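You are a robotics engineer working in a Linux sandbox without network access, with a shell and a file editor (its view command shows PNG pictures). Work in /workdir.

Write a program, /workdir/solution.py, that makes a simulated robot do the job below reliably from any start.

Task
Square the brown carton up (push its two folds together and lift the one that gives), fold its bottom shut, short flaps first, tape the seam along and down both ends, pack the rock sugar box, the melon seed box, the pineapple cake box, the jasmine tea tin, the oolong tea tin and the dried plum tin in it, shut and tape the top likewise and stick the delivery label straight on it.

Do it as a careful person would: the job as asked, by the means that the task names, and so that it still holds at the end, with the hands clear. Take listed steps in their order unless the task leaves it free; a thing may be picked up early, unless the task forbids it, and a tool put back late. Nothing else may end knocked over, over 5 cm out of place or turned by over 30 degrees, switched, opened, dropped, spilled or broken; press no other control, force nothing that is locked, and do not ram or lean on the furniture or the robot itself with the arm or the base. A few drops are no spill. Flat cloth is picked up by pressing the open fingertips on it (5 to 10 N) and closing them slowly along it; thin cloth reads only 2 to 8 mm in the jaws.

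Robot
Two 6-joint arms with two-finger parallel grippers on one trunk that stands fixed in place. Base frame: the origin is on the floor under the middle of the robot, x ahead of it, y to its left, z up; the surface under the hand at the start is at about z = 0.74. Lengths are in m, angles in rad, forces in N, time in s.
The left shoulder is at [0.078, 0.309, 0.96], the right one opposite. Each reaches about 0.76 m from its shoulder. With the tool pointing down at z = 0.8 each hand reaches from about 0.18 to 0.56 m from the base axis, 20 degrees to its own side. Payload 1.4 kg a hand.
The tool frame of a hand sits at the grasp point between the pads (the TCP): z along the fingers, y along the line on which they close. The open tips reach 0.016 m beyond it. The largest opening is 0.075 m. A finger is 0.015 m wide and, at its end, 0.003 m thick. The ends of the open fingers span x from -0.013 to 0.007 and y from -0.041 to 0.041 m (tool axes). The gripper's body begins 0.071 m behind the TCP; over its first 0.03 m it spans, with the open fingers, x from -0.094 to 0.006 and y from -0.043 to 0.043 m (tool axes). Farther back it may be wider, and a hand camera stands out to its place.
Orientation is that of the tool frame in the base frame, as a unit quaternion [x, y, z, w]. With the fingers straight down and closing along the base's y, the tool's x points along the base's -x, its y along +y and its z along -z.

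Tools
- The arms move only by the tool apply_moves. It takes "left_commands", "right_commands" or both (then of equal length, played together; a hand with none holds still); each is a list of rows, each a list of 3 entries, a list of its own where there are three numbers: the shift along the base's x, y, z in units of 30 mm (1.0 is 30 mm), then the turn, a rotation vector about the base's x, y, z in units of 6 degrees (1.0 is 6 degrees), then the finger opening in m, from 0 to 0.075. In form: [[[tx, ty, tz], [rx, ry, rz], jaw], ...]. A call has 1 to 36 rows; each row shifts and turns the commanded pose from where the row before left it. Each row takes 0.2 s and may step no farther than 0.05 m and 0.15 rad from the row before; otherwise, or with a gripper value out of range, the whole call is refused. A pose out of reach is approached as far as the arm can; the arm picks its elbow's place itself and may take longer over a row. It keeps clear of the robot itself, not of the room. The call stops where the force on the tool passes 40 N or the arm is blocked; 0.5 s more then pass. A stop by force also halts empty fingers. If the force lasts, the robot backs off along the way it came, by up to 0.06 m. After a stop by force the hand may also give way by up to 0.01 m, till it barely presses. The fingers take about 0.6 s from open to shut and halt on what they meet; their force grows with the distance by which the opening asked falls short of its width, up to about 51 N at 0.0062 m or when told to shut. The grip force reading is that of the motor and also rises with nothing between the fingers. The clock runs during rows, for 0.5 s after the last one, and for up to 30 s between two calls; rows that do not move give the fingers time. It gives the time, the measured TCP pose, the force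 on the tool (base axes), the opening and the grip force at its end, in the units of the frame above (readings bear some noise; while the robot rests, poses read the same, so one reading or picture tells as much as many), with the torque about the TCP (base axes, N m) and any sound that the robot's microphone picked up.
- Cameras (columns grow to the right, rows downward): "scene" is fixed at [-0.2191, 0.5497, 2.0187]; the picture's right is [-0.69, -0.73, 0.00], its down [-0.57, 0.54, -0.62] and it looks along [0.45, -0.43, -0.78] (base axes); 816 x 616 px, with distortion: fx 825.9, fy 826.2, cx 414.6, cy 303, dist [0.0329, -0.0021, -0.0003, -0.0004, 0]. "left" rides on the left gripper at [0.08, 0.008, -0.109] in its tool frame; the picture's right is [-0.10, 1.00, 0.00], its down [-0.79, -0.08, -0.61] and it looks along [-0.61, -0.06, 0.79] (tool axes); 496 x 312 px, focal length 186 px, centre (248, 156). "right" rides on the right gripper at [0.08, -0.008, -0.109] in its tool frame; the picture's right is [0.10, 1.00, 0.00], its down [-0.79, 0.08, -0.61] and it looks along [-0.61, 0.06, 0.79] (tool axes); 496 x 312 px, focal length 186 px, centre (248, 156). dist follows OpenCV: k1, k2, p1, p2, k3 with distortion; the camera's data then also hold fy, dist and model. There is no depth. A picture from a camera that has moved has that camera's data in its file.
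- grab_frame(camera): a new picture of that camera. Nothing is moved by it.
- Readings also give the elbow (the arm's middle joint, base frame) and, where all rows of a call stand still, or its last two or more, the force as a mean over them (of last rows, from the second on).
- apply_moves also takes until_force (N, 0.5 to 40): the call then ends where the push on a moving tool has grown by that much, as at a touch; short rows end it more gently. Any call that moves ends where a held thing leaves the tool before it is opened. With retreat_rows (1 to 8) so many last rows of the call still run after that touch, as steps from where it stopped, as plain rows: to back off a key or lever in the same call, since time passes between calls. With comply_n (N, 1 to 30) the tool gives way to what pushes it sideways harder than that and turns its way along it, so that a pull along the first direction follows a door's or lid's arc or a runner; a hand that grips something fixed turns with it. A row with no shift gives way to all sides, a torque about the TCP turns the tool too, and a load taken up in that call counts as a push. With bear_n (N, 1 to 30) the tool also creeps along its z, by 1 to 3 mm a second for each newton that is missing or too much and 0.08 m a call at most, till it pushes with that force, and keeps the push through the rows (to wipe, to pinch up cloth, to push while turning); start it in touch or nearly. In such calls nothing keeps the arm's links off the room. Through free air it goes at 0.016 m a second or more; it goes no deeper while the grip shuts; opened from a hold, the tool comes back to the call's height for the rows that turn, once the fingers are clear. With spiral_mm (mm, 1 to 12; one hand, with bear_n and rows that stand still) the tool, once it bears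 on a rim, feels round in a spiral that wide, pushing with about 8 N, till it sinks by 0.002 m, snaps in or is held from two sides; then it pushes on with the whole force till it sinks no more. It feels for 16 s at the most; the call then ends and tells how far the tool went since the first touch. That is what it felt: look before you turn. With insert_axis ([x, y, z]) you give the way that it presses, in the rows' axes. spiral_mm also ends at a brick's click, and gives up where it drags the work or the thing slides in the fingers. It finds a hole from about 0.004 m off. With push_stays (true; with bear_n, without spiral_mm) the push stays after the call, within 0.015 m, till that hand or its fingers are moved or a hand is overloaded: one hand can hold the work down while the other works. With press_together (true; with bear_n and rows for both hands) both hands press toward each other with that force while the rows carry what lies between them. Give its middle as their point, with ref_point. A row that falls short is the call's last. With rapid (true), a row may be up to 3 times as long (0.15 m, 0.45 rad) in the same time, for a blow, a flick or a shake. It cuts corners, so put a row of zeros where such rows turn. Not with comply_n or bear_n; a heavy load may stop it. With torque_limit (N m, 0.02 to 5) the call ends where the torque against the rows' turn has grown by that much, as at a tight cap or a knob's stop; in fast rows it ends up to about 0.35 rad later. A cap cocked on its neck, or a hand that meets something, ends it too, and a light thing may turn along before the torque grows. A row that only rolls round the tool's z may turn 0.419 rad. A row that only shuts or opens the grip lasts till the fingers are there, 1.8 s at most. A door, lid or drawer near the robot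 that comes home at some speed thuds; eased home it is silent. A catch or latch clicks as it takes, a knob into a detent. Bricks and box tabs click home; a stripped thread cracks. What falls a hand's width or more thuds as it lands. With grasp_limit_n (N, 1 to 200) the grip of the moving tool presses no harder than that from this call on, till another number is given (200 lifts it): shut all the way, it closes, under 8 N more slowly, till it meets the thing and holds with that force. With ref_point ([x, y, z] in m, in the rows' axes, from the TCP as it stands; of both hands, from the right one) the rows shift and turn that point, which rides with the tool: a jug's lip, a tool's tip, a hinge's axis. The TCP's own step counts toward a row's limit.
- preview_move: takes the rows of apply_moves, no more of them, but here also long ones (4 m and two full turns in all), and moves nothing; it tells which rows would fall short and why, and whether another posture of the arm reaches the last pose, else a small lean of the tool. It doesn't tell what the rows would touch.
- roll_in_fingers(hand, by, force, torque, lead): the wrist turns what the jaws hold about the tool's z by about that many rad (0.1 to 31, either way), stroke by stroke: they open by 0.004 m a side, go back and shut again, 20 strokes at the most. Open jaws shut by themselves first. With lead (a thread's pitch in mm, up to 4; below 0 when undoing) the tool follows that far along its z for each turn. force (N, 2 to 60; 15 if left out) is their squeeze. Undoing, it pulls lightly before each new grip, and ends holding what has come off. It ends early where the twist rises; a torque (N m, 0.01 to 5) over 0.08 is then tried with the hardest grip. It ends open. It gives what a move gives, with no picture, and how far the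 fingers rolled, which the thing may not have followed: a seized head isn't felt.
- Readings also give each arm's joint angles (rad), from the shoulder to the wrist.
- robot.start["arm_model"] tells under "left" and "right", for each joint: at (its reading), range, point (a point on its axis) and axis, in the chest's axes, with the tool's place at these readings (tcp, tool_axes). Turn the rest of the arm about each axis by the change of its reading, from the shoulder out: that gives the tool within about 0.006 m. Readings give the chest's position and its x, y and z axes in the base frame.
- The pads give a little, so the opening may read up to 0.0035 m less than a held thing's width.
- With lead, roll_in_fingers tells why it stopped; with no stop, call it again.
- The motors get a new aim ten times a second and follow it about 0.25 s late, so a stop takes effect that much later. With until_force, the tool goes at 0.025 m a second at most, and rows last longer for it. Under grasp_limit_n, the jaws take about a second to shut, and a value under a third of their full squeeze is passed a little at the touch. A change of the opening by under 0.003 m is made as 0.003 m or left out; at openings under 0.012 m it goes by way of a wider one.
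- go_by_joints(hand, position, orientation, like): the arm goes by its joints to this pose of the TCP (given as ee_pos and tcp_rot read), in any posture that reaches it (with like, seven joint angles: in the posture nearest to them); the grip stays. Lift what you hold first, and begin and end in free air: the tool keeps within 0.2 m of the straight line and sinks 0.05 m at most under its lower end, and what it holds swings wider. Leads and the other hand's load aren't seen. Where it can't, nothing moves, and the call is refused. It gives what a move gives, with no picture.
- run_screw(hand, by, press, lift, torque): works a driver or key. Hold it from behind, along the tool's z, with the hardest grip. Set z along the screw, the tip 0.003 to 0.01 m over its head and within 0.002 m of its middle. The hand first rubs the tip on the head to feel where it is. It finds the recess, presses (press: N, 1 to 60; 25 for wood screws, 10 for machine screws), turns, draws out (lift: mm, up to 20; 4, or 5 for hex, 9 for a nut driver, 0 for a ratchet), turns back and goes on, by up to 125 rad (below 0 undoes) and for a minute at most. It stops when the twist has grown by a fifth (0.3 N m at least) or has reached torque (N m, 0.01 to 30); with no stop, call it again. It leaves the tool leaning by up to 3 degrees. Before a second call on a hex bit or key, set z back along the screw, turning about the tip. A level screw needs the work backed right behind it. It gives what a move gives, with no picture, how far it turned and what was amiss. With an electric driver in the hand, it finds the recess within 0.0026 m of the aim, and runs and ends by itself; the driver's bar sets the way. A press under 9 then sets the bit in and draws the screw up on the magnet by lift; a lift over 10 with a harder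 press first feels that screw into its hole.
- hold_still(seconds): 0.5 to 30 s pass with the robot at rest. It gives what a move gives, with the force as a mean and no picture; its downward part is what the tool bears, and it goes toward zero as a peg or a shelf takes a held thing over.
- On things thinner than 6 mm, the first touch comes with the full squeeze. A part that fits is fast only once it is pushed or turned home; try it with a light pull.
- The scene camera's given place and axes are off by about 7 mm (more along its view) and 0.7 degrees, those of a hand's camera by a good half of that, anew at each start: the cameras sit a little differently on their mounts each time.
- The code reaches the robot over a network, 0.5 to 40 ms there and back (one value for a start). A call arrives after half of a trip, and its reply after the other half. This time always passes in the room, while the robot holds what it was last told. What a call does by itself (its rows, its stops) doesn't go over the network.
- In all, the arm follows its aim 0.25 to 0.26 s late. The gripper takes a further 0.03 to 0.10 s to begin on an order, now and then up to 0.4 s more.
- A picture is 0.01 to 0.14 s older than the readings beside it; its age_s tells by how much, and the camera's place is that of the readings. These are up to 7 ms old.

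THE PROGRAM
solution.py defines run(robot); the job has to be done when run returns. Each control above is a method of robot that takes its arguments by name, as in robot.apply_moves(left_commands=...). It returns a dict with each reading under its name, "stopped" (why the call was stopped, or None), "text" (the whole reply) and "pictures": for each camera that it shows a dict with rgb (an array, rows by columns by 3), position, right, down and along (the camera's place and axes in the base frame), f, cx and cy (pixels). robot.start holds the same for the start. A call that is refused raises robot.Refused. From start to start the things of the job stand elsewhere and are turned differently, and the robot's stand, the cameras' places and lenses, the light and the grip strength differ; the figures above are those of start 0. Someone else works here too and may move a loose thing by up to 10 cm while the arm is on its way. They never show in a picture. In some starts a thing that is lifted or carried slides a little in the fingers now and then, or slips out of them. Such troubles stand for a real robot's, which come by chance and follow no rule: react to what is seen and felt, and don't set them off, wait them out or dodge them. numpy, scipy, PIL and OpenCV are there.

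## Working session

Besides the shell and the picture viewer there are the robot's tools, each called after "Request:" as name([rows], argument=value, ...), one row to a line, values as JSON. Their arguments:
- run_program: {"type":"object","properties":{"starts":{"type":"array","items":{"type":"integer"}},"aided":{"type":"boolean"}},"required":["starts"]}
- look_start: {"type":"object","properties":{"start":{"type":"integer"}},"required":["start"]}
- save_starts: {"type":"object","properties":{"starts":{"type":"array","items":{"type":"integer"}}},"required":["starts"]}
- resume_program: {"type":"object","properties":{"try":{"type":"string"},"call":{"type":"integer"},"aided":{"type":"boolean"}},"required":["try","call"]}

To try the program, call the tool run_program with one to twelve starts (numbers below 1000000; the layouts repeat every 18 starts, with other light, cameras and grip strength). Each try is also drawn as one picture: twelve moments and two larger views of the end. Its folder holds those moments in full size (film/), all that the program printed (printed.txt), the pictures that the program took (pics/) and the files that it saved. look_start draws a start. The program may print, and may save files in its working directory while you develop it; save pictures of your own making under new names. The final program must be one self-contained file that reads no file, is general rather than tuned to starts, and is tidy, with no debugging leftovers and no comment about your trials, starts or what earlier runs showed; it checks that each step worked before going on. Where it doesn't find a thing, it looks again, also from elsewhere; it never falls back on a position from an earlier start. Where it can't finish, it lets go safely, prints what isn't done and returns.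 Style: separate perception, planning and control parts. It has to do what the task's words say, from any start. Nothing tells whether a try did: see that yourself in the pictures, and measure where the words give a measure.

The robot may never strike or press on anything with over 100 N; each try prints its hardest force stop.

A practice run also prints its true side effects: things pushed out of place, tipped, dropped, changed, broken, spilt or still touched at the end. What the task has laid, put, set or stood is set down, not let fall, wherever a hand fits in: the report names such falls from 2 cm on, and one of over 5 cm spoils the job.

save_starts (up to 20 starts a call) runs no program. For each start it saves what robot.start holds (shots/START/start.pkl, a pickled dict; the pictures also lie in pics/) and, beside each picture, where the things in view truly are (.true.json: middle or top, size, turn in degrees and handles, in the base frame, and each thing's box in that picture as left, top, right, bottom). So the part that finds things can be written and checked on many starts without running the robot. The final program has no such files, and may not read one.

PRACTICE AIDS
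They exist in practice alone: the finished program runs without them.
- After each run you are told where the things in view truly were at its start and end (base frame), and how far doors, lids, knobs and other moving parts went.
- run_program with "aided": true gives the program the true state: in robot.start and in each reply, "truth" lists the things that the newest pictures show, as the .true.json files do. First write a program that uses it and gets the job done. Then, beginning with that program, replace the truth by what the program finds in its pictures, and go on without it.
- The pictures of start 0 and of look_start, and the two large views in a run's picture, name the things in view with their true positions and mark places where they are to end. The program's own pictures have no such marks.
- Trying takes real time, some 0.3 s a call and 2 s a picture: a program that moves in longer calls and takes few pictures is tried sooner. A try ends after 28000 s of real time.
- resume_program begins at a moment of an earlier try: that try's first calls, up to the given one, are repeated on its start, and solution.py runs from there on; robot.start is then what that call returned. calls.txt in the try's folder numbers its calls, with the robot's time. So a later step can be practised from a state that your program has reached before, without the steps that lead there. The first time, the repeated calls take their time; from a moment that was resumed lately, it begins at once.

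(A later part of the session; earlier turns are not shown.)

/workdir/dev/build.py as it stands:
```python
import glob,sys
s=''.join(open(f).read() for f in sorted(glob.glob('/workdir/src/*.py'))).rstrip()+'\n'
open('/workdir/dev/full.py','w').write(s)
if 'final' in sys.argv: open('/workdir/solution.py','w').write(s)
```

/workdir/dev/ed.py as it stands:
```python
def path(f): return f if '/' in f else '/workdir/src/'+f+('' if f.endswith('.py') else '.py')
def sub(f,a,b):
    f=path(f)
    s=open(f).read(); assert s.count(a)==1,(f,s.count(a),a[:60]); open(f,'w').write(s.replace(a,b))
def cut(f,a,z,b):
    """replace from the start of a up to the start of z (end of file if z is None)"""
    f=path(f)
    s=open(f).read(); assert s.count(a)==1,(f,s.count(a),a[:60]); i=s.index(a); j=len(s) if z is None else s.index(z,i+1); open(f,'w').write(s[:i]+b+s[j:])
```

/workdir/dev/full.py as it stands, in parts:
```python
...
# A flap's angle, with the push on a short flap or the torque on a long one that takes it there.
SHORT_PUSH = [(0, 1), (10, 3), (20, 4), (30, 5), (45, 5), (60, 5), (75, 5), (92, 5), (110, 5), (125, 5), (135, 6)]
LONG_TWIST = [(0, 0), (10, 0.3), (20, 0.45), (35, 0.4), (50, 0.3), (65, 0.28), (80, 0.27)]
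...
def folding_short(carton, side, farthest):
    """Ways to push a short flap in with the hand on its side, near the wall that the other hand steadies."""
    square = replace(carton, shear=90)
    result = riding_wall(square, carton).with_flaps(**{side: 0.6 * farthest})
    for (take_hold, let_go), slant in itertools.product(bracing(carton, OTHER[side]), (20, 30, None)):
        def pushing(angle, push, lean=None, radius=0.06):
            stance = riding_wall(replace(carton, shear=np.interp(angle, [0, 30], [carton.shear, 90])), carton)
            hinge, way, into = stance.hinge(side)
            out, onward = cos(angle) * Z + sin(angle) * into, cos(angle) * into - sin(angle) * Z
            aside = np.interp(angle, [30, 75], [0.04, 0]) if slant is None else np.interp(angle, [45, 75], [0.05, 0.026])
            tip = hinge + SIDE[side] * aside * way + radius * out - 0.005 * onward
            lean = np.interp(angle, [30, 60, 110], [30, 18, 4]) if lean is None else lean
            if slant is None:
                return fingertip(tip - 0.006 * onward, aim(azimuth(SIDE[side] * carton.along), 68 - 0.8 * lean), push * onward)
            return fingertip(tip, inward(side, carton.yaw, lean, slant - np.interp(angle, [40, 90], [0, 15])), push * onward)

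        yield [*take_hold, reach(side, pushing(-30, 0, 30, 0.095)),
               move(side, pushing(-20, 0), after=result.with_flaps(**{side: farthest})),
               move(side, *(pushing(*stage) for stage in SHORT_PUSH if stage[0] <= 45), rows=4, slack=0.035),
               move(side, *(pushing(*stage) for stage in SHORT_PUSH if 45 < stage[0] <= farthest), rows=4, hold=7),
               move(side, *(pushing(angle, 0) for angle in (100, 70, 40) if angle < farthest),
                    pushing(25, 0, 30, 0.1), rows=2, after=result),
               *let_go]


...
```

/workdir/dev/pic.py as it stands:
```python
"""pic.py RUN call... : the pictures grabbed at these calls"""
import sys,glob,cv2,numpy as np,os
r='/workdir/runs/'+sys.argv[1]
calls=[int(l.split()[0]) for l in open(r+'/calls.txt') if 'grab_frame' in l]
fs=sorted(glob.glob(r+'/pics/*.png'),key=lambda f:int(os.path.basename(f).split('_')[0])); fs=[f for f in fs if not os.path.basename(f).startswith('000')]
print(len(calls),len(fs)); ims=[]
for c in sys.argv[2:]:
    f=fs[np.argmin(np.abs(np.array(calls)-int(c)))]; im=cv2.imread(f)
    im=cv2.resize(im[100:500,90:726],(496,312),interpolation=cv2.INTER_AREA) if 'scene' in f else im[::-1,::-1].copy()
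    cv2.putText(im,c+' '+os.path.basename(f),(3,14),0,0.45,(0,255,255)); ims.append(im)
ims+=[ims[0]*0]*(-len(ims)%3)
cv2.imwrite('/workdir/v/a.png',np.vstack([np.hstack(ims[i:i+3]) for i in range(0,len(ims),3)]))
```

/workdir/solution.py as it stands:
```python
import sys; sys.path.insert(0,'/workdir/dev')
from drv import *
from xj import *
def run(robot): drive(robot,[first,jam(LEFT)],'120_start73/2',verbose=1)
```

View /workdir/runs/124_start73/sheet.png

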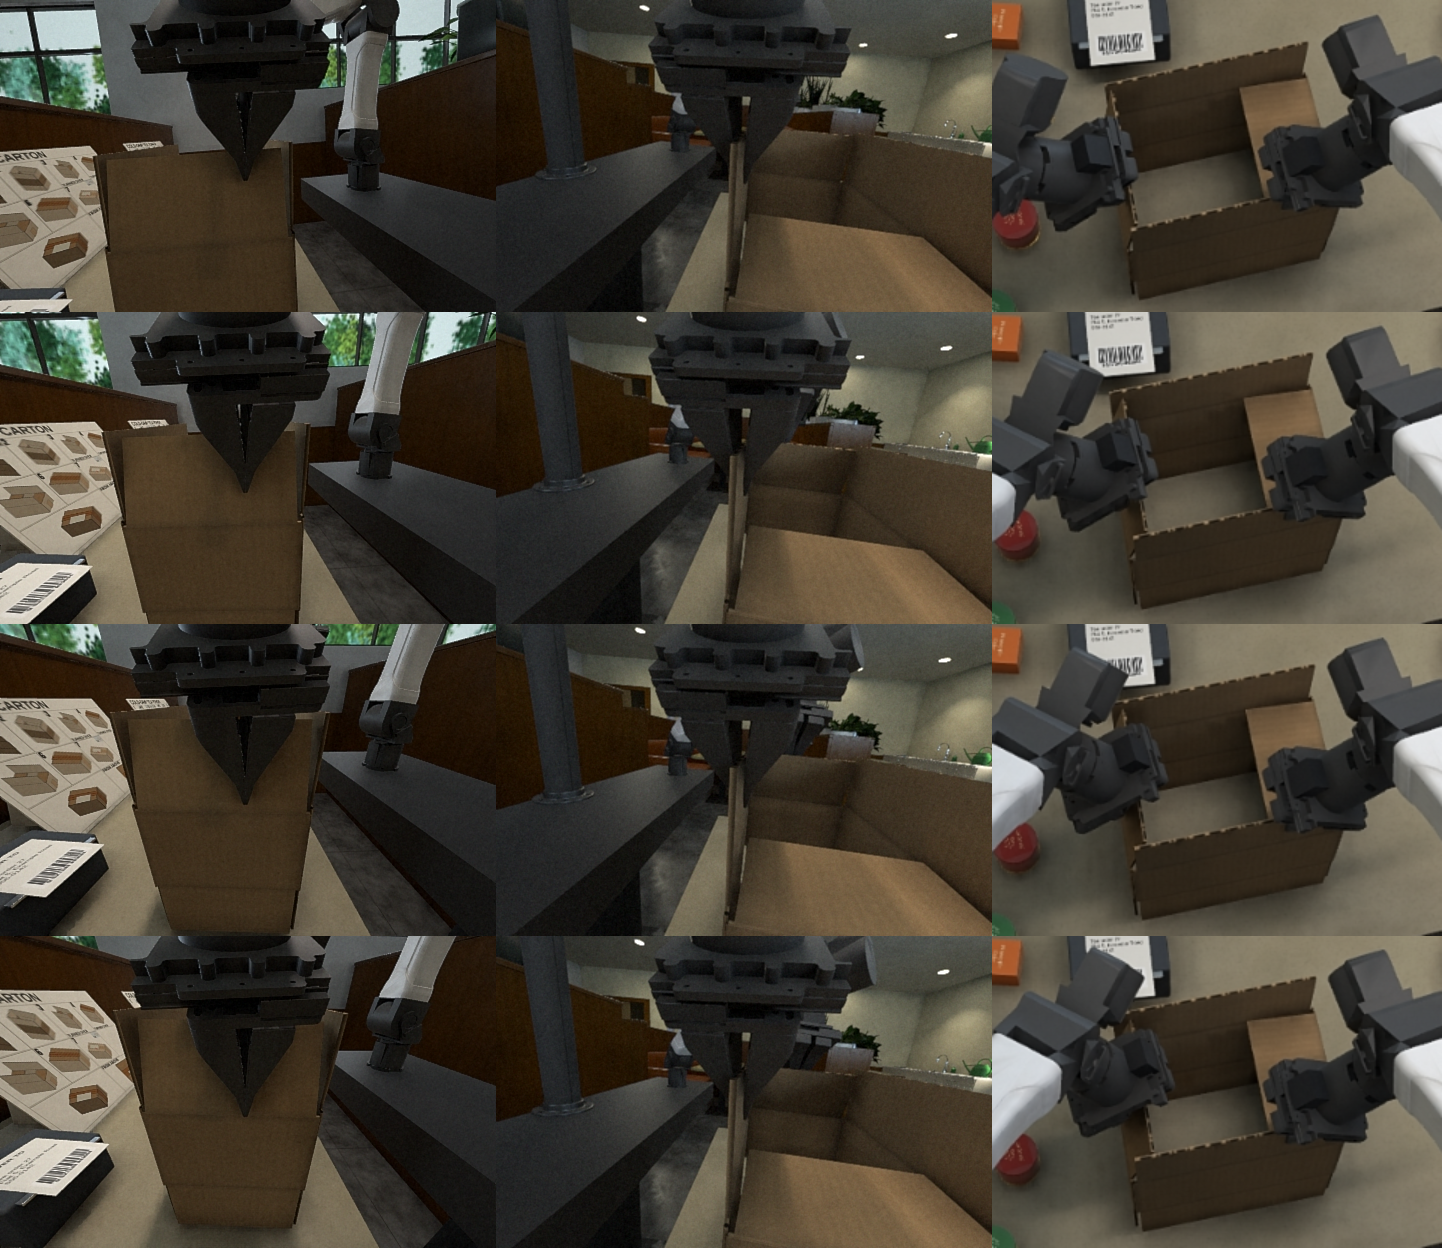

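```bash
cd /workdir; python3 - <<'E'
import sys; sys.path.insert(0,'dev')
from ed import *
sub('f2_flaps','SHORT_PUSH = [(0, 1), (10, 3), (20, 4), (30, 5), (45, 5), (60, 5),','SHORT_PUSH = [(0, 1), (10, 4), (20, 6), (30, 6.5), (45, 6), (60, 5),')
sub('f2_flaps','np.interp(angle, [45, 75], [0.05, 0.026])','np.interp(angle, [15, 45, 75], [0.043, 0.035, 0.023])')
sub('f2_flaps','rows=4, slack=0.035),','rows=4, slack=0.023),')
E
python3 dev/build.py; grep -A40 "^9 put_gun" runs/122_start84/log.txt | cut -c1-220 | head -24; python3 dev/pic.py 122_start84 945 947 949 960 962 965; sed -n 940,966p runs/122_start84/calls.txt | tr '\n' ';'; grep -n "class Feeder" -A40 src/c_things.py
```

```text
9 put_gun_home call 927 cpu 1 [513 -86 792] y-51 t90 sh90 B 90 90 90 90 T 92 90 90 90
   3 [509 -25 792] y-116 t90 sh91 B 90 90 90 90 T 92 90 90 90 l e[-3 -4  7] F[ 0 -5 -1] r e[2 3 2] F[3 6 0]
   saw [372  44 793] y-116 sh89 90 90 90 90 | true [509 -25 792] y-116 t90 sh91 B 90 90 90 90 T 92 90 90 90
   at leg 3 of 5 [509 -25 792] y-116 t90 sh91 B 90 90 90 90 T 92 90 90 90 [3. 1. 9.] 0.0
Trying again: stopped in row 3 (right hand): the force on the tool passed its limit at 40 N (the readings are from after the stop).
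   recover at call 955 [509 -25 792] y-116 t90 sh91 B 90 90 90 90 T 92 90 90 90
   saw [371  42 793] y-116 sh91 90 90 90 90 | true [509 -25 792] y-116 t90 sh91 B 90 90 90 90 T 92 90 90 90
Trying again: the label is not to be seen on the carton.
   recover at call 1002 [509 -25 792] y-116 t90 sh90 B 90 90 90 90 T 92 90 90 90
   saw [373  45 793] y-116 sh89 90 90 90 90 | true [509 -25 792] y-116 t90 sh90 B 90 90 90 90 T 92 90 90 90
Trying again: the label is not to be seen on the carton.
   recover at call 1024 [509 -25 792] y-116 t90 sh90 B 90 90 90 90 T 92 90 90 90
   saw [373  44 793] y-116 sh88 90 90 90 90 | true [509 -25 792] y-116 t90 sh90 B 90 90 90 90 T 92 90 90 90
Trying again: the label is not to be seen on the carton.
   recover at call 1046 [509 -25 792] y-116 t90 sh90 B 90 90 90 90 T 92 90 90 90
   saw [374  44 793] y-117 sh88 90 90 90 90 | true [509 -25 792] y-116 t90 sh90 B 90 90 90 90 T 92 90 90 90
TROUBLE in 10 the label is not to be seen on the carton | see_label:3226 < stick_label:3233 call 1068
202 202
940 1948.4 s apply_moves;941 1948.4 s grab_frame;942 1948.5 s grab_frame;943 1953.1 s apply_moves;944 1957.5 s apply_moves;945 1957.5 s grab_frame;946 1957.5 s grab_frame;947 1962.0 s apply_moves;948 1967.0 s apply_moves;949 1967.9 s apply_moves;950 1968.7 s apply_moves;951 1969.4 s apply_moves;952 1970.2 s apply_moves;953 1971.7 s apply_moves;954 1972.4 s apply_moves;955 1973.4 s apply_moves;956 1974.3 s apply_moves;957 1975.2 s apply_moves;958 1976.1 s apply_moves;959 1978.0 s apply_moves;960 1983.2 s apply_moves;961 1983.2 s grab_frame;962 1987.5 s apply_moves;963 1987.6 s grab_frame;964 1987.6 s grab_frame;965 1992.4 s apply_moves;966 1996.6 s apply_moves;238:class Feeder:
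239-    """The label feeder; place is under the label's middle, and yaw points away from its free end."""
240-    place: np.ndarray
241-    yaw: float
242-    loaded: bool = True
243-
244-    def label(self):
245-        return Good('label', 'white', LABEL_SIZE, False, at_height(self.place, LABEL_LEVEL), self.yaw)
246-
247-    def ways_up(self):
248-        return [self]
249-
250-    def free_end(self):
251-        return at_height(self.place, LABEL_LEVEL) - LABEL_SIZE[0] / 2 * heading(self.yaw)
252-
253-    def solids(self):
254-        R = turn(Z, self.yaw)
255-        body = Solid(cuboid(0.108, 0.119, 0.074), self.place + R @ vec(0.03, 0, 0.037), R, 'dark')
256-        return [body] + self.label().solids() * self.loaded
257-
258-
259-GUN_LEVEL = 0.029                           # half its thickness
260-GUN_ROLL, GUN_ROLLER = vec(0.0375, 0.0085, 0), vec(0.1425, -0.0515, 0)
261-GUN_HANDLE = vec(-0.087, -0.0185, 0)
262-
263-
264-@dataclass
265-class Gun:
266-    """The tape gun, lying on its side with its head toward yaw; flipped, it has its roll under its plate."""
267-    place: np.ndarray
268-    yaw: float
269-    flipped: bool = False
270-
271-    def pose(self):
272-        return self.place + GUN_LEVEL * Z, turn(Z, self.yaw) @ turn(X, 180 * self.flipped)
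273-
274-    def handle(self, along):
275-        p, R = self.pose()
276-        return p + R @ vec(along, GUN_HANDLE[1], 0)
277-
278-    def ways_up(self):
```

View /workdir/v/a.png

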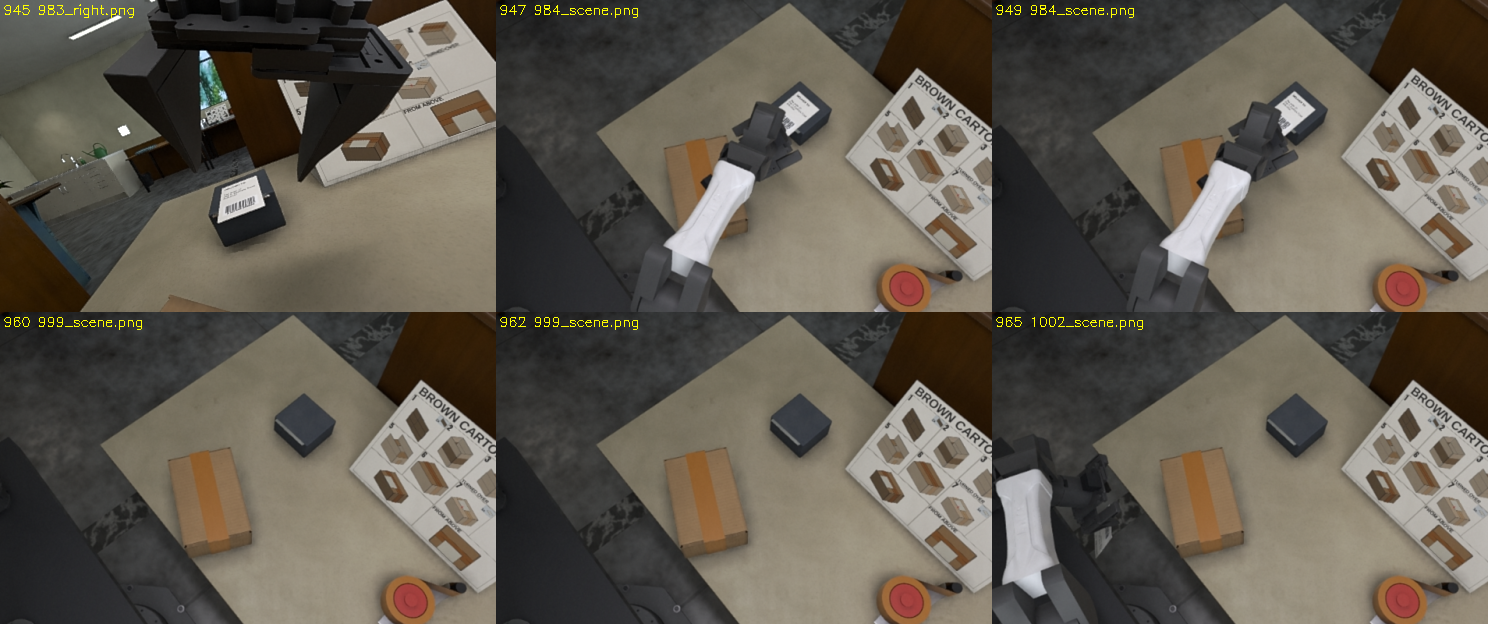

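```bash
cd /workdir; wc -l src/*; cat dev/go.sh; cat dev/build.py
```

```text
   125 src/a_geometry.py
   209 src/b_arm.py
   288 src/c_things.py
   294 src/d_vision.py
   353 src/d_wfind.py
   212 src/e_travel.py
   157 src/f0_plan.py
   227 src/f1_carton.py
   104 src/f2_flaps.py
   193 src/f3_tape.py
   163 src/f5_goods.py
    68 src/f6_label.py
   231 src/g_control.py
   266 src/h_work.py
    91 src/h_work2.py
   160 src/i_setup.py
    35 src/j_pack.py
    90 src/k_job.py
  3266 total
#!/bin/bash
# go.sh "python args of drive"  -> writes solution.py
cd /workdir; python3 dev/build.py
cat > solution.py <<F
import sys; sys.path.insert(0,'/workdir/dev')
from drv import *
$2
def run(robot): drive(robot,$1)
F
python3 -c "import solution"
import glob,sys
s=''.join(open(f).read() for f in sorted(glob.glob('/workdir/src/*.py'))).rstrip()+'\n'
open('/workdir/dev/full.py','w').write(s)
if 'final' in sys.argv: open('/workdir/solution.py','w').write(s)
```

```bash
cd /workdir; cat src/h_work.py
```

```text
# ======================================================================================
# The job: looking and getting about
# ======================================================================================

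MIDDLE = vec(0.39, -0.14, TABLE)        # where both hands work well on the carton
NAMES = ['carton', 'gun', 'feeder'] + [good.name for good in GOODS]
BEFORE_LOOKING = [standing_block(vec(0.5, -0.1), (0.9, 1.6, 0.09)), standing_block(vec(0.9, -0.3), (0.5, 1.2, 0.33)),
                  standing_block(vec(0.6, -0.9), (0.9, 0.5, 0.17))]


class Workplace:
    """The robot with what it knows of the things around it."""

    def __init__(self, robot):
        self.arms = Arms(robot)
        self.eyes = Eyes(self.arms)
        self.things, self.packed = {}, []
        self.shapes = []        # those that the carton has gone through since it was last seen
        self.table, self.fixtures, self.gun_home = None, BEFORE_LOOKING, None
        scene = View.of(robot.start['pictures'][SCENE])
        self.scene_camera = scene.position
        self.parked = {hand: parking_posture(self.arms.arm[hand], scene, self.fixtures) for hand in SIDE}

    @property
    def carton(self):
        return self.things['carton']

    def others(self, *names):
        return [thing for name, thing in self.things.items() if name not in names]

    def space(self, hand, *without, extra=(), alone=False):
        """What a hand has to keep clear of, leaving out the named things."""
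        return Space(self.arms.arm[hand], blocks_of([*self.others(*without), *extra]) + self.fixtures,
                     None if alone else self.arms.balls(OTHER[hand]), self.arms.load[hand])

    def travel_to(self, hand, q, jaw, *without):
        def go(speed):
            self.arms.by_joints(hand, plan_travel(self.space(hand, *without), self.arms.joints(hand), q, jaw), jaw, speed)

        try:
            go(0.22)
        except FellShort:
            go(0.1)

    def travel(self, hand, waypoint, *without):
        self.travel_to(hand, self.arms.arm[hand].joints(waypoint.p, waypoint.R)[0], waypoint.jaw, *without)

    def park(self, *hands):
        for hand in hands or SIDE:
            if norm(self.arms.joints(hand) - self.parked[hand]) > 0.15:
                self.travel_to(hand, self.parked[hand], self.arms.command[hand][2])

    def planner(self, name='carton', *without):
        """A planner for work on the named thing that begins with the arms parked."""
        return Planner(self.arms.arm, self.parked, self.arms.load,
                       blocks_of(self.others(name, *without)) + self.fixtures, self.table)

    def perform(self, legs, name='carton'):
        """Go through the legs of a manoeuvre, checking after each that the hands did as planned."""
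        arms, felt = self.arms, dict.fromkeys(SIDE, 0.0)
        for leg in legs:
            if leg.after and name == 'carton':
                self.shapes += [self.carton, *passing(self.carton, leg.after)]
            chains = {hand: [w.shifted(felt[hand] * Z) for w in chain] for hand, chain in leg.chains.items()}
            ends = {hand: chain[-1] for hand, chain in chains.items()}
            try:
                if leg.speed:
                    arms.follow(leg.speed, leg.rows, **chains)
            except (FellShort, Blocked) as trouble:
                if isinstance(trouble, Blocked) and any(norm(arms.pose(hand)[0] - w.p) > 0.012 for hand, w in ends.items()):
                    raise
                arms.follow(leg.speed, 4, **{hand: [replace(w, force=0.8 * w.force)] for hand, w in ends.items()})
            if leg.exact or leg.level:
                arms.settle(ends, leg.level)
            for hand, waypoint in ends.items():
                if not leg.speed:
                    self.travel(hand, waypoint)
                if norm(arms.pose(hand)[0] - waypoint.p) > leg.slack:
                    raise Trouble(f'the {hand} hand is not where it should be')
                if leg.width and not leg.width[0] < arms.width(hand) < leg.width[1]:
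                    raise Slipped(f'the {hand} hand does not hold what it should')
                if leg.feels:
                    p, R = arms.pose(hand)
                    felt[hand] += (p + R @ waypoint.R.T @ (waypoint.point - waypoint.p) - waypoint.point)[2]
            if leg.sound and not arms.heard(leg.sound):
                raise Trouble('the tape does not come off the roll')
            if leg.opens and self.lies_flat():
                raise Trouble('the carton has not given')
            if leg.hold:
                arms.wait(leg.hold)
            if leg.after:
                self.things[name] = leg.after

    def manoeuvre(self, options, what, name='carton', floor=0.0):
        legs, _ = self.planner(name).choose(options, self.things[name], floor)
        if legs is None:
            raise NoRoom(f'no way to {what}')
        self.perform(legs, name)

    def inspect(self, *guesses, looks=1):
        """See how the carton stands: as believed or as one of the guesses. Both hands must be free."""
        carton, others, views = self.things['carton'], self.others('carton'), []
        target = carton.hull().middle
        for hand in (RIGHT, LEFT):
            self.park(OTHER[hand])
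            q = watching(self.space(hand), target, self.scene_camera, self.arms.joints(hand))
            self.travel_to(hand, self.parked[hand] if q is None else q, OPEN)
            views += [self.eyes.look(hand), self.eyes.look(SCENE)]
            found = find_carton([carton, *guesses], views, others) if len(views) >= 2 * looks else None
            if found is not None:
                self.things['carton'], self.shapes = found, []
                self.park(hand)
                return found
        raise Trouble('the carton is not to be seen as it should be')

    def lies_flat(self):
        """Whether the carton is seen to lie flat, from where the cameras are."""
        views = [self.eyes.look(SCENE), self.eyes.look(RIGHT)]
        return isinstance(find_carton([self.carton, self.carton.flattened()], views, self.others('carton')), FlatCarton)

    def shoot_from(self, hand, q):
        self.travel_to(hand, q, OPEN)
        return self.eyes.shoot(hand)

    def find(self, name, hand, from_here=False):
        """Find a thing anew with a free hand's camera and the scene camera, and failing that from elsewhere."""
        thing, others, views = self.things[name], self.others(name), []
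        target = thing.place + 0.03 * Z
        first = None if from_here else watching(self.space(hand), target, self.scene_camera, self.arms.joints(hand))
        for turn_of_looking in range(4):
            if turn_of_looking:
                self.park(hand)
                hand = OTHER[hand] if self.arms.load[OTHER[hand]] is None else hand
                views.append(self.eyes.look(SCENE))
                first = next(reversed(varied_viewpoints(self.space(hand), [target] * turn_of_looking)), None)
            if first is not None:
                self.travel_to(hand, first, OPEN)
            views += [self.eyes.look(hand)] + [self.eyes.look(SCENE) for _ in range(not turn_of_looking)]
            found = find_again(thing, views, others) or turn_of_looking and find_fallen(thing, views, others)
            if found:
                self.things[name] = found
                return found
        raise Trouble(f'the {name} is not to be seen')

    def views_of(self, spots, facing=Z):
        """Views of spots on a face, one after the other: the scene camera's, then those of the free hands."""
        self.park()
        yield self.eyes.look(SCENE)
        options = facing_viewpoints({hand: self.space(hand) for hand in SIDE}, spots, facing, self.others())
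        for hand, q in options[:1] + options[len(options) // 3:][:1]:
            self.travel_to(hand, q, OPEN)
            view = self.eyes.look(hand)
            self.park(hand)
            yield view

    def is_there(self, good):
        """Whether the top of a good, or the label, shows its colour where it is believed to be."""
        spots = good.top_spots()
        shares = (colour_share(view, spots, good.colour, self.others()) for view in self.views_of(spots))
        return any(share is not None and share > 0.25 for share in shares)

    def refresh(self):
        """Notice, in a picture of the whole table, which things have been moved."""
        view = self.eyes.look(SCENE)
        for name, thing in list(self.things.items()):
            outline = Outline(view, thing.solids() + hiding(self.others(name)), 3)
            if name != 'carton' and len(outline.pixels) > 10 and outline.share() < SURE:
                self.things[name] = find_again(thing, [view], self.others(name)) or thing
                if self.things[name] is thing:
                    with contextlib.suppress(Trouble):
                        self.find(name, LEFT if thing.place[1] > 0 else RIGHT)
                    self.park()

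    def draw_back(self, hand):
        """Stop pushing, and draw the hand with what it holds back from whatever it is at."""
        arms = self.arms
        arms.relax(hand)
        for _ in range(2):
            space, here = self.space(hand), arms.here(hand)
            if space.clearance(arms.joints(hand), arms.width(hand)) < 0.02:
                ways = [[here.shifted(t * way) for t in (0.3, 0.6, 1)] for up in (0.07, 0.12, 0.2, 0.03)
                        for way in (up * Z, up * Z - 0.04 * here.R[:, 2], -up * here.R[:, 2])]
                with contextlib.suppress(Trouble):
                    return arms.go(hand, *max(ways, key=lambda way: sum(min(0.3, merit(space, [w], True)) for w in way)),
                                   speed=0.06)

    def back_off(self, hand):
        """Let go, and draw the hand back."""
        arms = self.arms
        arms.load[hand] = None
        if arms.command[hand][2] == 0 and arms.width(hand) > 0.001:
            arms.go(hand, arms.here(hand, jaw=min(OPEN, arms.width(hand) + 0.02)), speed=0.03, rows=6)
        self.draw_back(hand)
        arms.limit_grip(hand)

    def attempt(self, step, *arguments, tries=5):
        """Do a step; after trouble, draw back, look again and go on from what is seen."""
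        for left in reversed(range(tries)):
            try:
                if left < tries - 1:
                    self.recover()
                return step(*arguments)
            except (Trouble, ValueError) as trouble:        # the latter from a fit that has nothing to go on
                if not left:
                    raise
                print(f'Trying again: {trouble}.')

    def free_hands(self):
        for hand in SIDE:
            self.back_off(hand)

    def recover(self):
        self.arms.relax(*SIDE)
        self.free_hands()
        self.park()
        if self.things:
            self.refresh()
            self.inspect(*self.shapes, looks=2 if self.shapes else 1)

    def survey(self):
        """Find all the things, and learn how the arms and cameras truly stand."""
        self.park()
        shots = [self.eyes.shoot(SCENE)]
        views = [shots[0].view]
        known = find_on_table(views, {})
        if 'carton' not in known:
            raise Trouble('the carton is not to be seen')
        carton = known['carton'].place
        goods = np.mean([known[g.name].place for g in GOODS if g.name in known] + [carton + vec(0.05, 0.33, 0)], axis=0)
        gun = known['gun'].place if 'gun' in known else carton + vec(0.04, -0.33, 0)
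        feeder = known['feeder'].place if 'feeder' in known else carton + vec(0.22, 0.1, 0)
        between = (goods + carton) / 2
        targets = {LEFT: [goods, between, goods - 0.1 * X, (goods + feeder) / 2, between, goods + 0.1 * X, between, carton] + [goods] * 2,
                   RIGHT: [gun, (gun + carton) / 2, gun, (feeder + carton) / 2, carton] + [between, goods, between] * 2}
        for hand in SIDE:
            shots += [self.shoot_from(hand, q) for q in varied_viewpoints(self.space(hand), targets[hand])]
            self.park(hand)
        for _ in range(2):
            calibration, known, agreed = calibrate(shots, known, views[0])
            views = [calibration.view(shot) for shot in shots]
            known = find_on_table(views, confirmed(known, views))
        if min(agreed[hand] for hand in SIDE) < 4 or not agreed[SCENE]:
            raise Trouble('the cameras do not agree with each other')
        missing = [name for name in NAMES if name not in known]
        if missing:
            raise Trouble('not to be seen: ' + ', '.join(missing))
        self.eyes.adopt(calibration)
        self.things, self.table = known, TableMap(views, known.values())
        self.fixtures = self.table.blocks()
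        touches = [*self.touch_table(LEFT, goods, MIDDLE, between), *self.touch_table(RIGHT, between, MIDDLE, gun)]
        calibration, self.things, _ = calibrate(shots, known, views[0], touches)
        self.eyes.adopt(calibration)
        self.gun_home = self.things['gun']

    def touch_table(self, hand, *targets):
        """Bear on the table near each target; yields the hand with its joint readings there."""
        for touch in table_touches(self.space(hand), self.table, targets):
            above = touch.shifted(0.05 * Z, force=NONE)
            self.travel(hand, above)
            with contextlib.suppress(Trouble):
                self.perform([move(hand, above.shifted(-0.04 * Z), touch.shifted(-0.004 * Z), rows=4)])
                yield hand, self.arms.joints(hand)
            self.arms.go(hand, above.shifted(-0.045 * Z), above, rows=2)
        self.park(hand)
```

```bash
cd /workdir; cat src/k_job.py; cat src/f6_label.py
```

```text
# ======================================================================================
# The job: the label, and the whole
# ======================================================================================

class Job(Packing):
    def label_planner(self):
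        """A planner that keeps the carton off the label, but lets the fingers come near it."""
        planner, feeder = self.planner(), self.things['feeder']
        planner.blocks = blocks_of([*self.others('carton', 'feeder'), replace(feeder, loaded=False)]) + self.fixtures
        return planner

    def place_for_label(self):
        """Put the carton where the label can be laid on it; returns the hand and its roll that take the label there."""
        feeder = self.things['feeder']
        for least, hand, roll in itertools.product((0.25, 0.0), (RIGHT, LEFT), (-90, 90)):
            def work(carton):
                return [(taking_label(feeder, hand, roll), carton), (laying_label(carton, feeder, hand, roll), carton)]

            if self.planner('feeder', 'carton').choose(taking_label(feeder, hand, roll), feeder, least + 0.05)[0]:
                with contextlib.suppress(NoRoom):
                    self.make_room(work, (vec(0.39, -0.1 - 0.12 * SIDE[hand], TABLE), -90 + 28 * SIDE[hand], 28), 0.5,
                                   self.label_planner, least)
                    return hand, roll
        raise Trouble('no way to bring the label to the carton')

    def lay_label(self):
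        self.find('feeder', RIGHT)
        self.park()
        hand, roll = self.place_for_label()
        feeder = self.find('feeder', hand)
        self.park()
        taking, laying = (self.label_planner().choose(ways, self.carton, -0.2)[0] for ways in (
            taking_label(feeder, hand, roll), laying_label(self.carton, feeder, hand, roll)))
        if taking is None or laying is None:
            raise Trouble('no way to lay the label')
        self.perform(taking)
        self.things['feeder'] = replace(feeder, loaded=False)
        self.perform(laying[:1])
        if (colour_share(self.eyes.look(SCENE), feeder.label().top_spots(), 'white', self.others()) or 0) > 0.7:
            raise Trouble('the label is still on the feeder')
        self.perform(laying[1:])

    def see_label(self):
        views = []
        for view in self.views_of(self.carton.tape_spots()[0][0]):
            views.append(view)
            label = find_label(self.carton, views)
            if label is not None:
                return label
        raise Trouble('the label is not to be seen on the carton')

    def stick_label(self):
        feeder = self.things['feeder']
        if feeder.loaded or self.is_there(feeder.label()):
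            self.things['feeder'] = replace(feeder, loaded=True)
            self.lay_label()
        self.manoeuvre(smoothing(self.see_label()), 'rub the label down')
        carton = self.inspect()
        label = self.see_label()
        over = np.abs((label.solids()[0].block().corners() - carton.place) @ carton.axes()).max(axis=0)
        if abs(wrap(label.yaw - carton.yaw, 180)) > 8 or over[0] > HALF_LENGTH + 0.005 or over[1] > HALF_WIDTH + 0.005:
            print('The label does not lie quite straight on the top.')

    def let_go(self):
        """Lay down what is held, draw both hands back and park them, as far as that can be done."""
        for step in (self.free_hands, self.free_hands, *(functools.partial(self.park, hand) for hand in SIDE)):
            with contextlib.suppress(Trouble):
                step()


def run(robot):
    job = Job(robot)
    steps = [('find the things', job.survey),
             ('square the carton up', job.square_up),
             ('stand it bottom up', job.stand_up),
             ('fold the short bottom flaps', job.fold_short_flaps),
             ('shut and tape the bottom', job.tape),
             ('turn the carton over', job.turn_over),
             ('pack the goods', job.pack),
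             ('fold the short top flaps', job.fold_short_flaps),
             ('shut and tape the top', job.tape),
             ('put the tape gun back', job.put_gun_home),
             ('stick the label on', job.stick_label)]
    try:
        while steps:
            job.attempt(steps[0][1])
            del steps[0]
    except Exception as trouble:
        print(f'Stopped: {trouble}. Not done: ' + ', '.join(what for what, _ in steps) + '.')
    job.let_go()
# ======================================================================================
# Planning: the label
# ======================================================================================

LABEL_HELD = 0.017      # of its length, between the fingers
LABEL_CARRIED = TABLE + 0.2


def label_grasp(feeder, roll, pitch=22):
    """The fingers round the label's free end, one over it and one under it."""
    return fingertip(feeder.free_end() + LABEL_HELD * heading(feeder.yaw), aim(feeder.yaw, pitch, roll), jaw=0.035)


def taking_label(feeder, hand, roll):
    """Ways to pinch the label's free end and lift it off the feeder."""
    for pitch in (22, 14, 30):
        grasp, back = label_grasp(feeder, roll, pitch), -heading(feeder.yaw)
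        before, shut = grasp.shifted(0.035 * back), replace(grasp, jaw=0)
        yield [reach(hand, before.shifted(0.02 * back + 0.02 * Z)), move(hand, before, exact=True),
               move(hand, grasp, speed=0.04, exact=True, slack=0.008), move(hand, shut, rows=4),
               move(hand, shut.shifted(0.015 * back + 0.015 * Z), shut.shifted(0.04 * back + 0.06 * Z),
                    shut.shifted(0.04 * back + (LABEL_CARRIED - LABEL_LEVEL) * Z), speed=0.05)]


def laying_label(carton, feeder, hand, roll):
    """Ways to lay the held label on the carton, far end first, and to let go while the other hand holds it down."""
    other = OTHER[hand]
    yaw = carton.yaw + 180 * int(carton.along @ (carton.place - arm_base(hand)) < 0)
    ahead = azimuth(carton.place - arm_base(other))
    start = at_height(feeder.free_end() - 0.02 * heading(feeder.yaw), LABEL_CARRIED)
    for steep, swing, half in itertools.product((70, 55), (0, 40, -40), (-1, 1)):
        middle = label_on(carton, half).place

        def holding(onward, up, jaw=0.0):
            tip = middle + (onward + LABEL_HELD - LABEL_SIZE[0] / 2) * heading(yaw) + up * Z
            return fingertip(tip, aim(yaw, 26, roll), jaw=jaw)

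        def dab(onward, push, up=0.0):
            return pressing(middle + onward * heading(yaw) + up * Z, aim(ahead + swing, steep), push)

        above = holding(0.018, LABEL_CARRIED - middle[2])
        yield [move(hand, *(fingertip(start + t * (above.point - start), aim(feeder.yaw + t * wrap(yaw - feeder.yaw), 26, roll))
                            for t in np.linspace(0, 1, 5))),
               move(hand, holding(0.018, 0.07), exact=True, slack=0.008),
               move(hand, holding(0.017, 0.055), holding(0.008, 0.035), holding(0.002, 0.018), holding(0, 0.007), rows=3),
               reach(other, dab(0.035, 0, 0.06)),
               move(other, dab(0.035, 0, 0.01), dab(0.035, 6), dab(0.035, 6), dab(0.035, 0, 0.01),
                    dab(0.01, 0, 0.01), dab(0.01, 7), rows=3),
               move(hand, holding(0, 0.01, 0.01), rows=4),
               move(hand, holding(-0.03, 0.012, 0.01), holding(-0.045, 0.02, 0.01), holding(-0.045, 0.06, 0.01), speed=0.04),
               move(other, dab(0.01, 0), dab(0.01, 0, 0.06), rows=3)]


def smoothing(label):
    """Ways to rub the label down in three lanes, with the smooth side of the fingers trailing."""
    for hand, flip, swing in itertools.product((RIGHT, LEFT), (0, 180), (0, 30, -30)):
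        onward, aside = heading(label.yaw + flip), heading(label.yaw + flip + 90)

        def at(along, lane, push, up=0.0):
            return pressing(label.place + along * onward + lane * aside + up * Z, aim(label.yaw + flip + swing, 42), push)

        yield [reach(hand, at(0.05, 0, 0, 0.06)),
               *(move(hand, at(0.05, lane, 0, 0.012), at(0.05, lane, 0), at(0.05, lane, 6),
                      *(at(along, lane, 6) for along in np.linspace(0.05, -0.055, 6)),
                      at(-0.052, lane, 0), at(-0.052, lane, 0, 0.015), rows=3) for lane in (0, 0.025, -0.025)),
               move(hand, at(-0.052, -0.025, 0, 0.06))]
```

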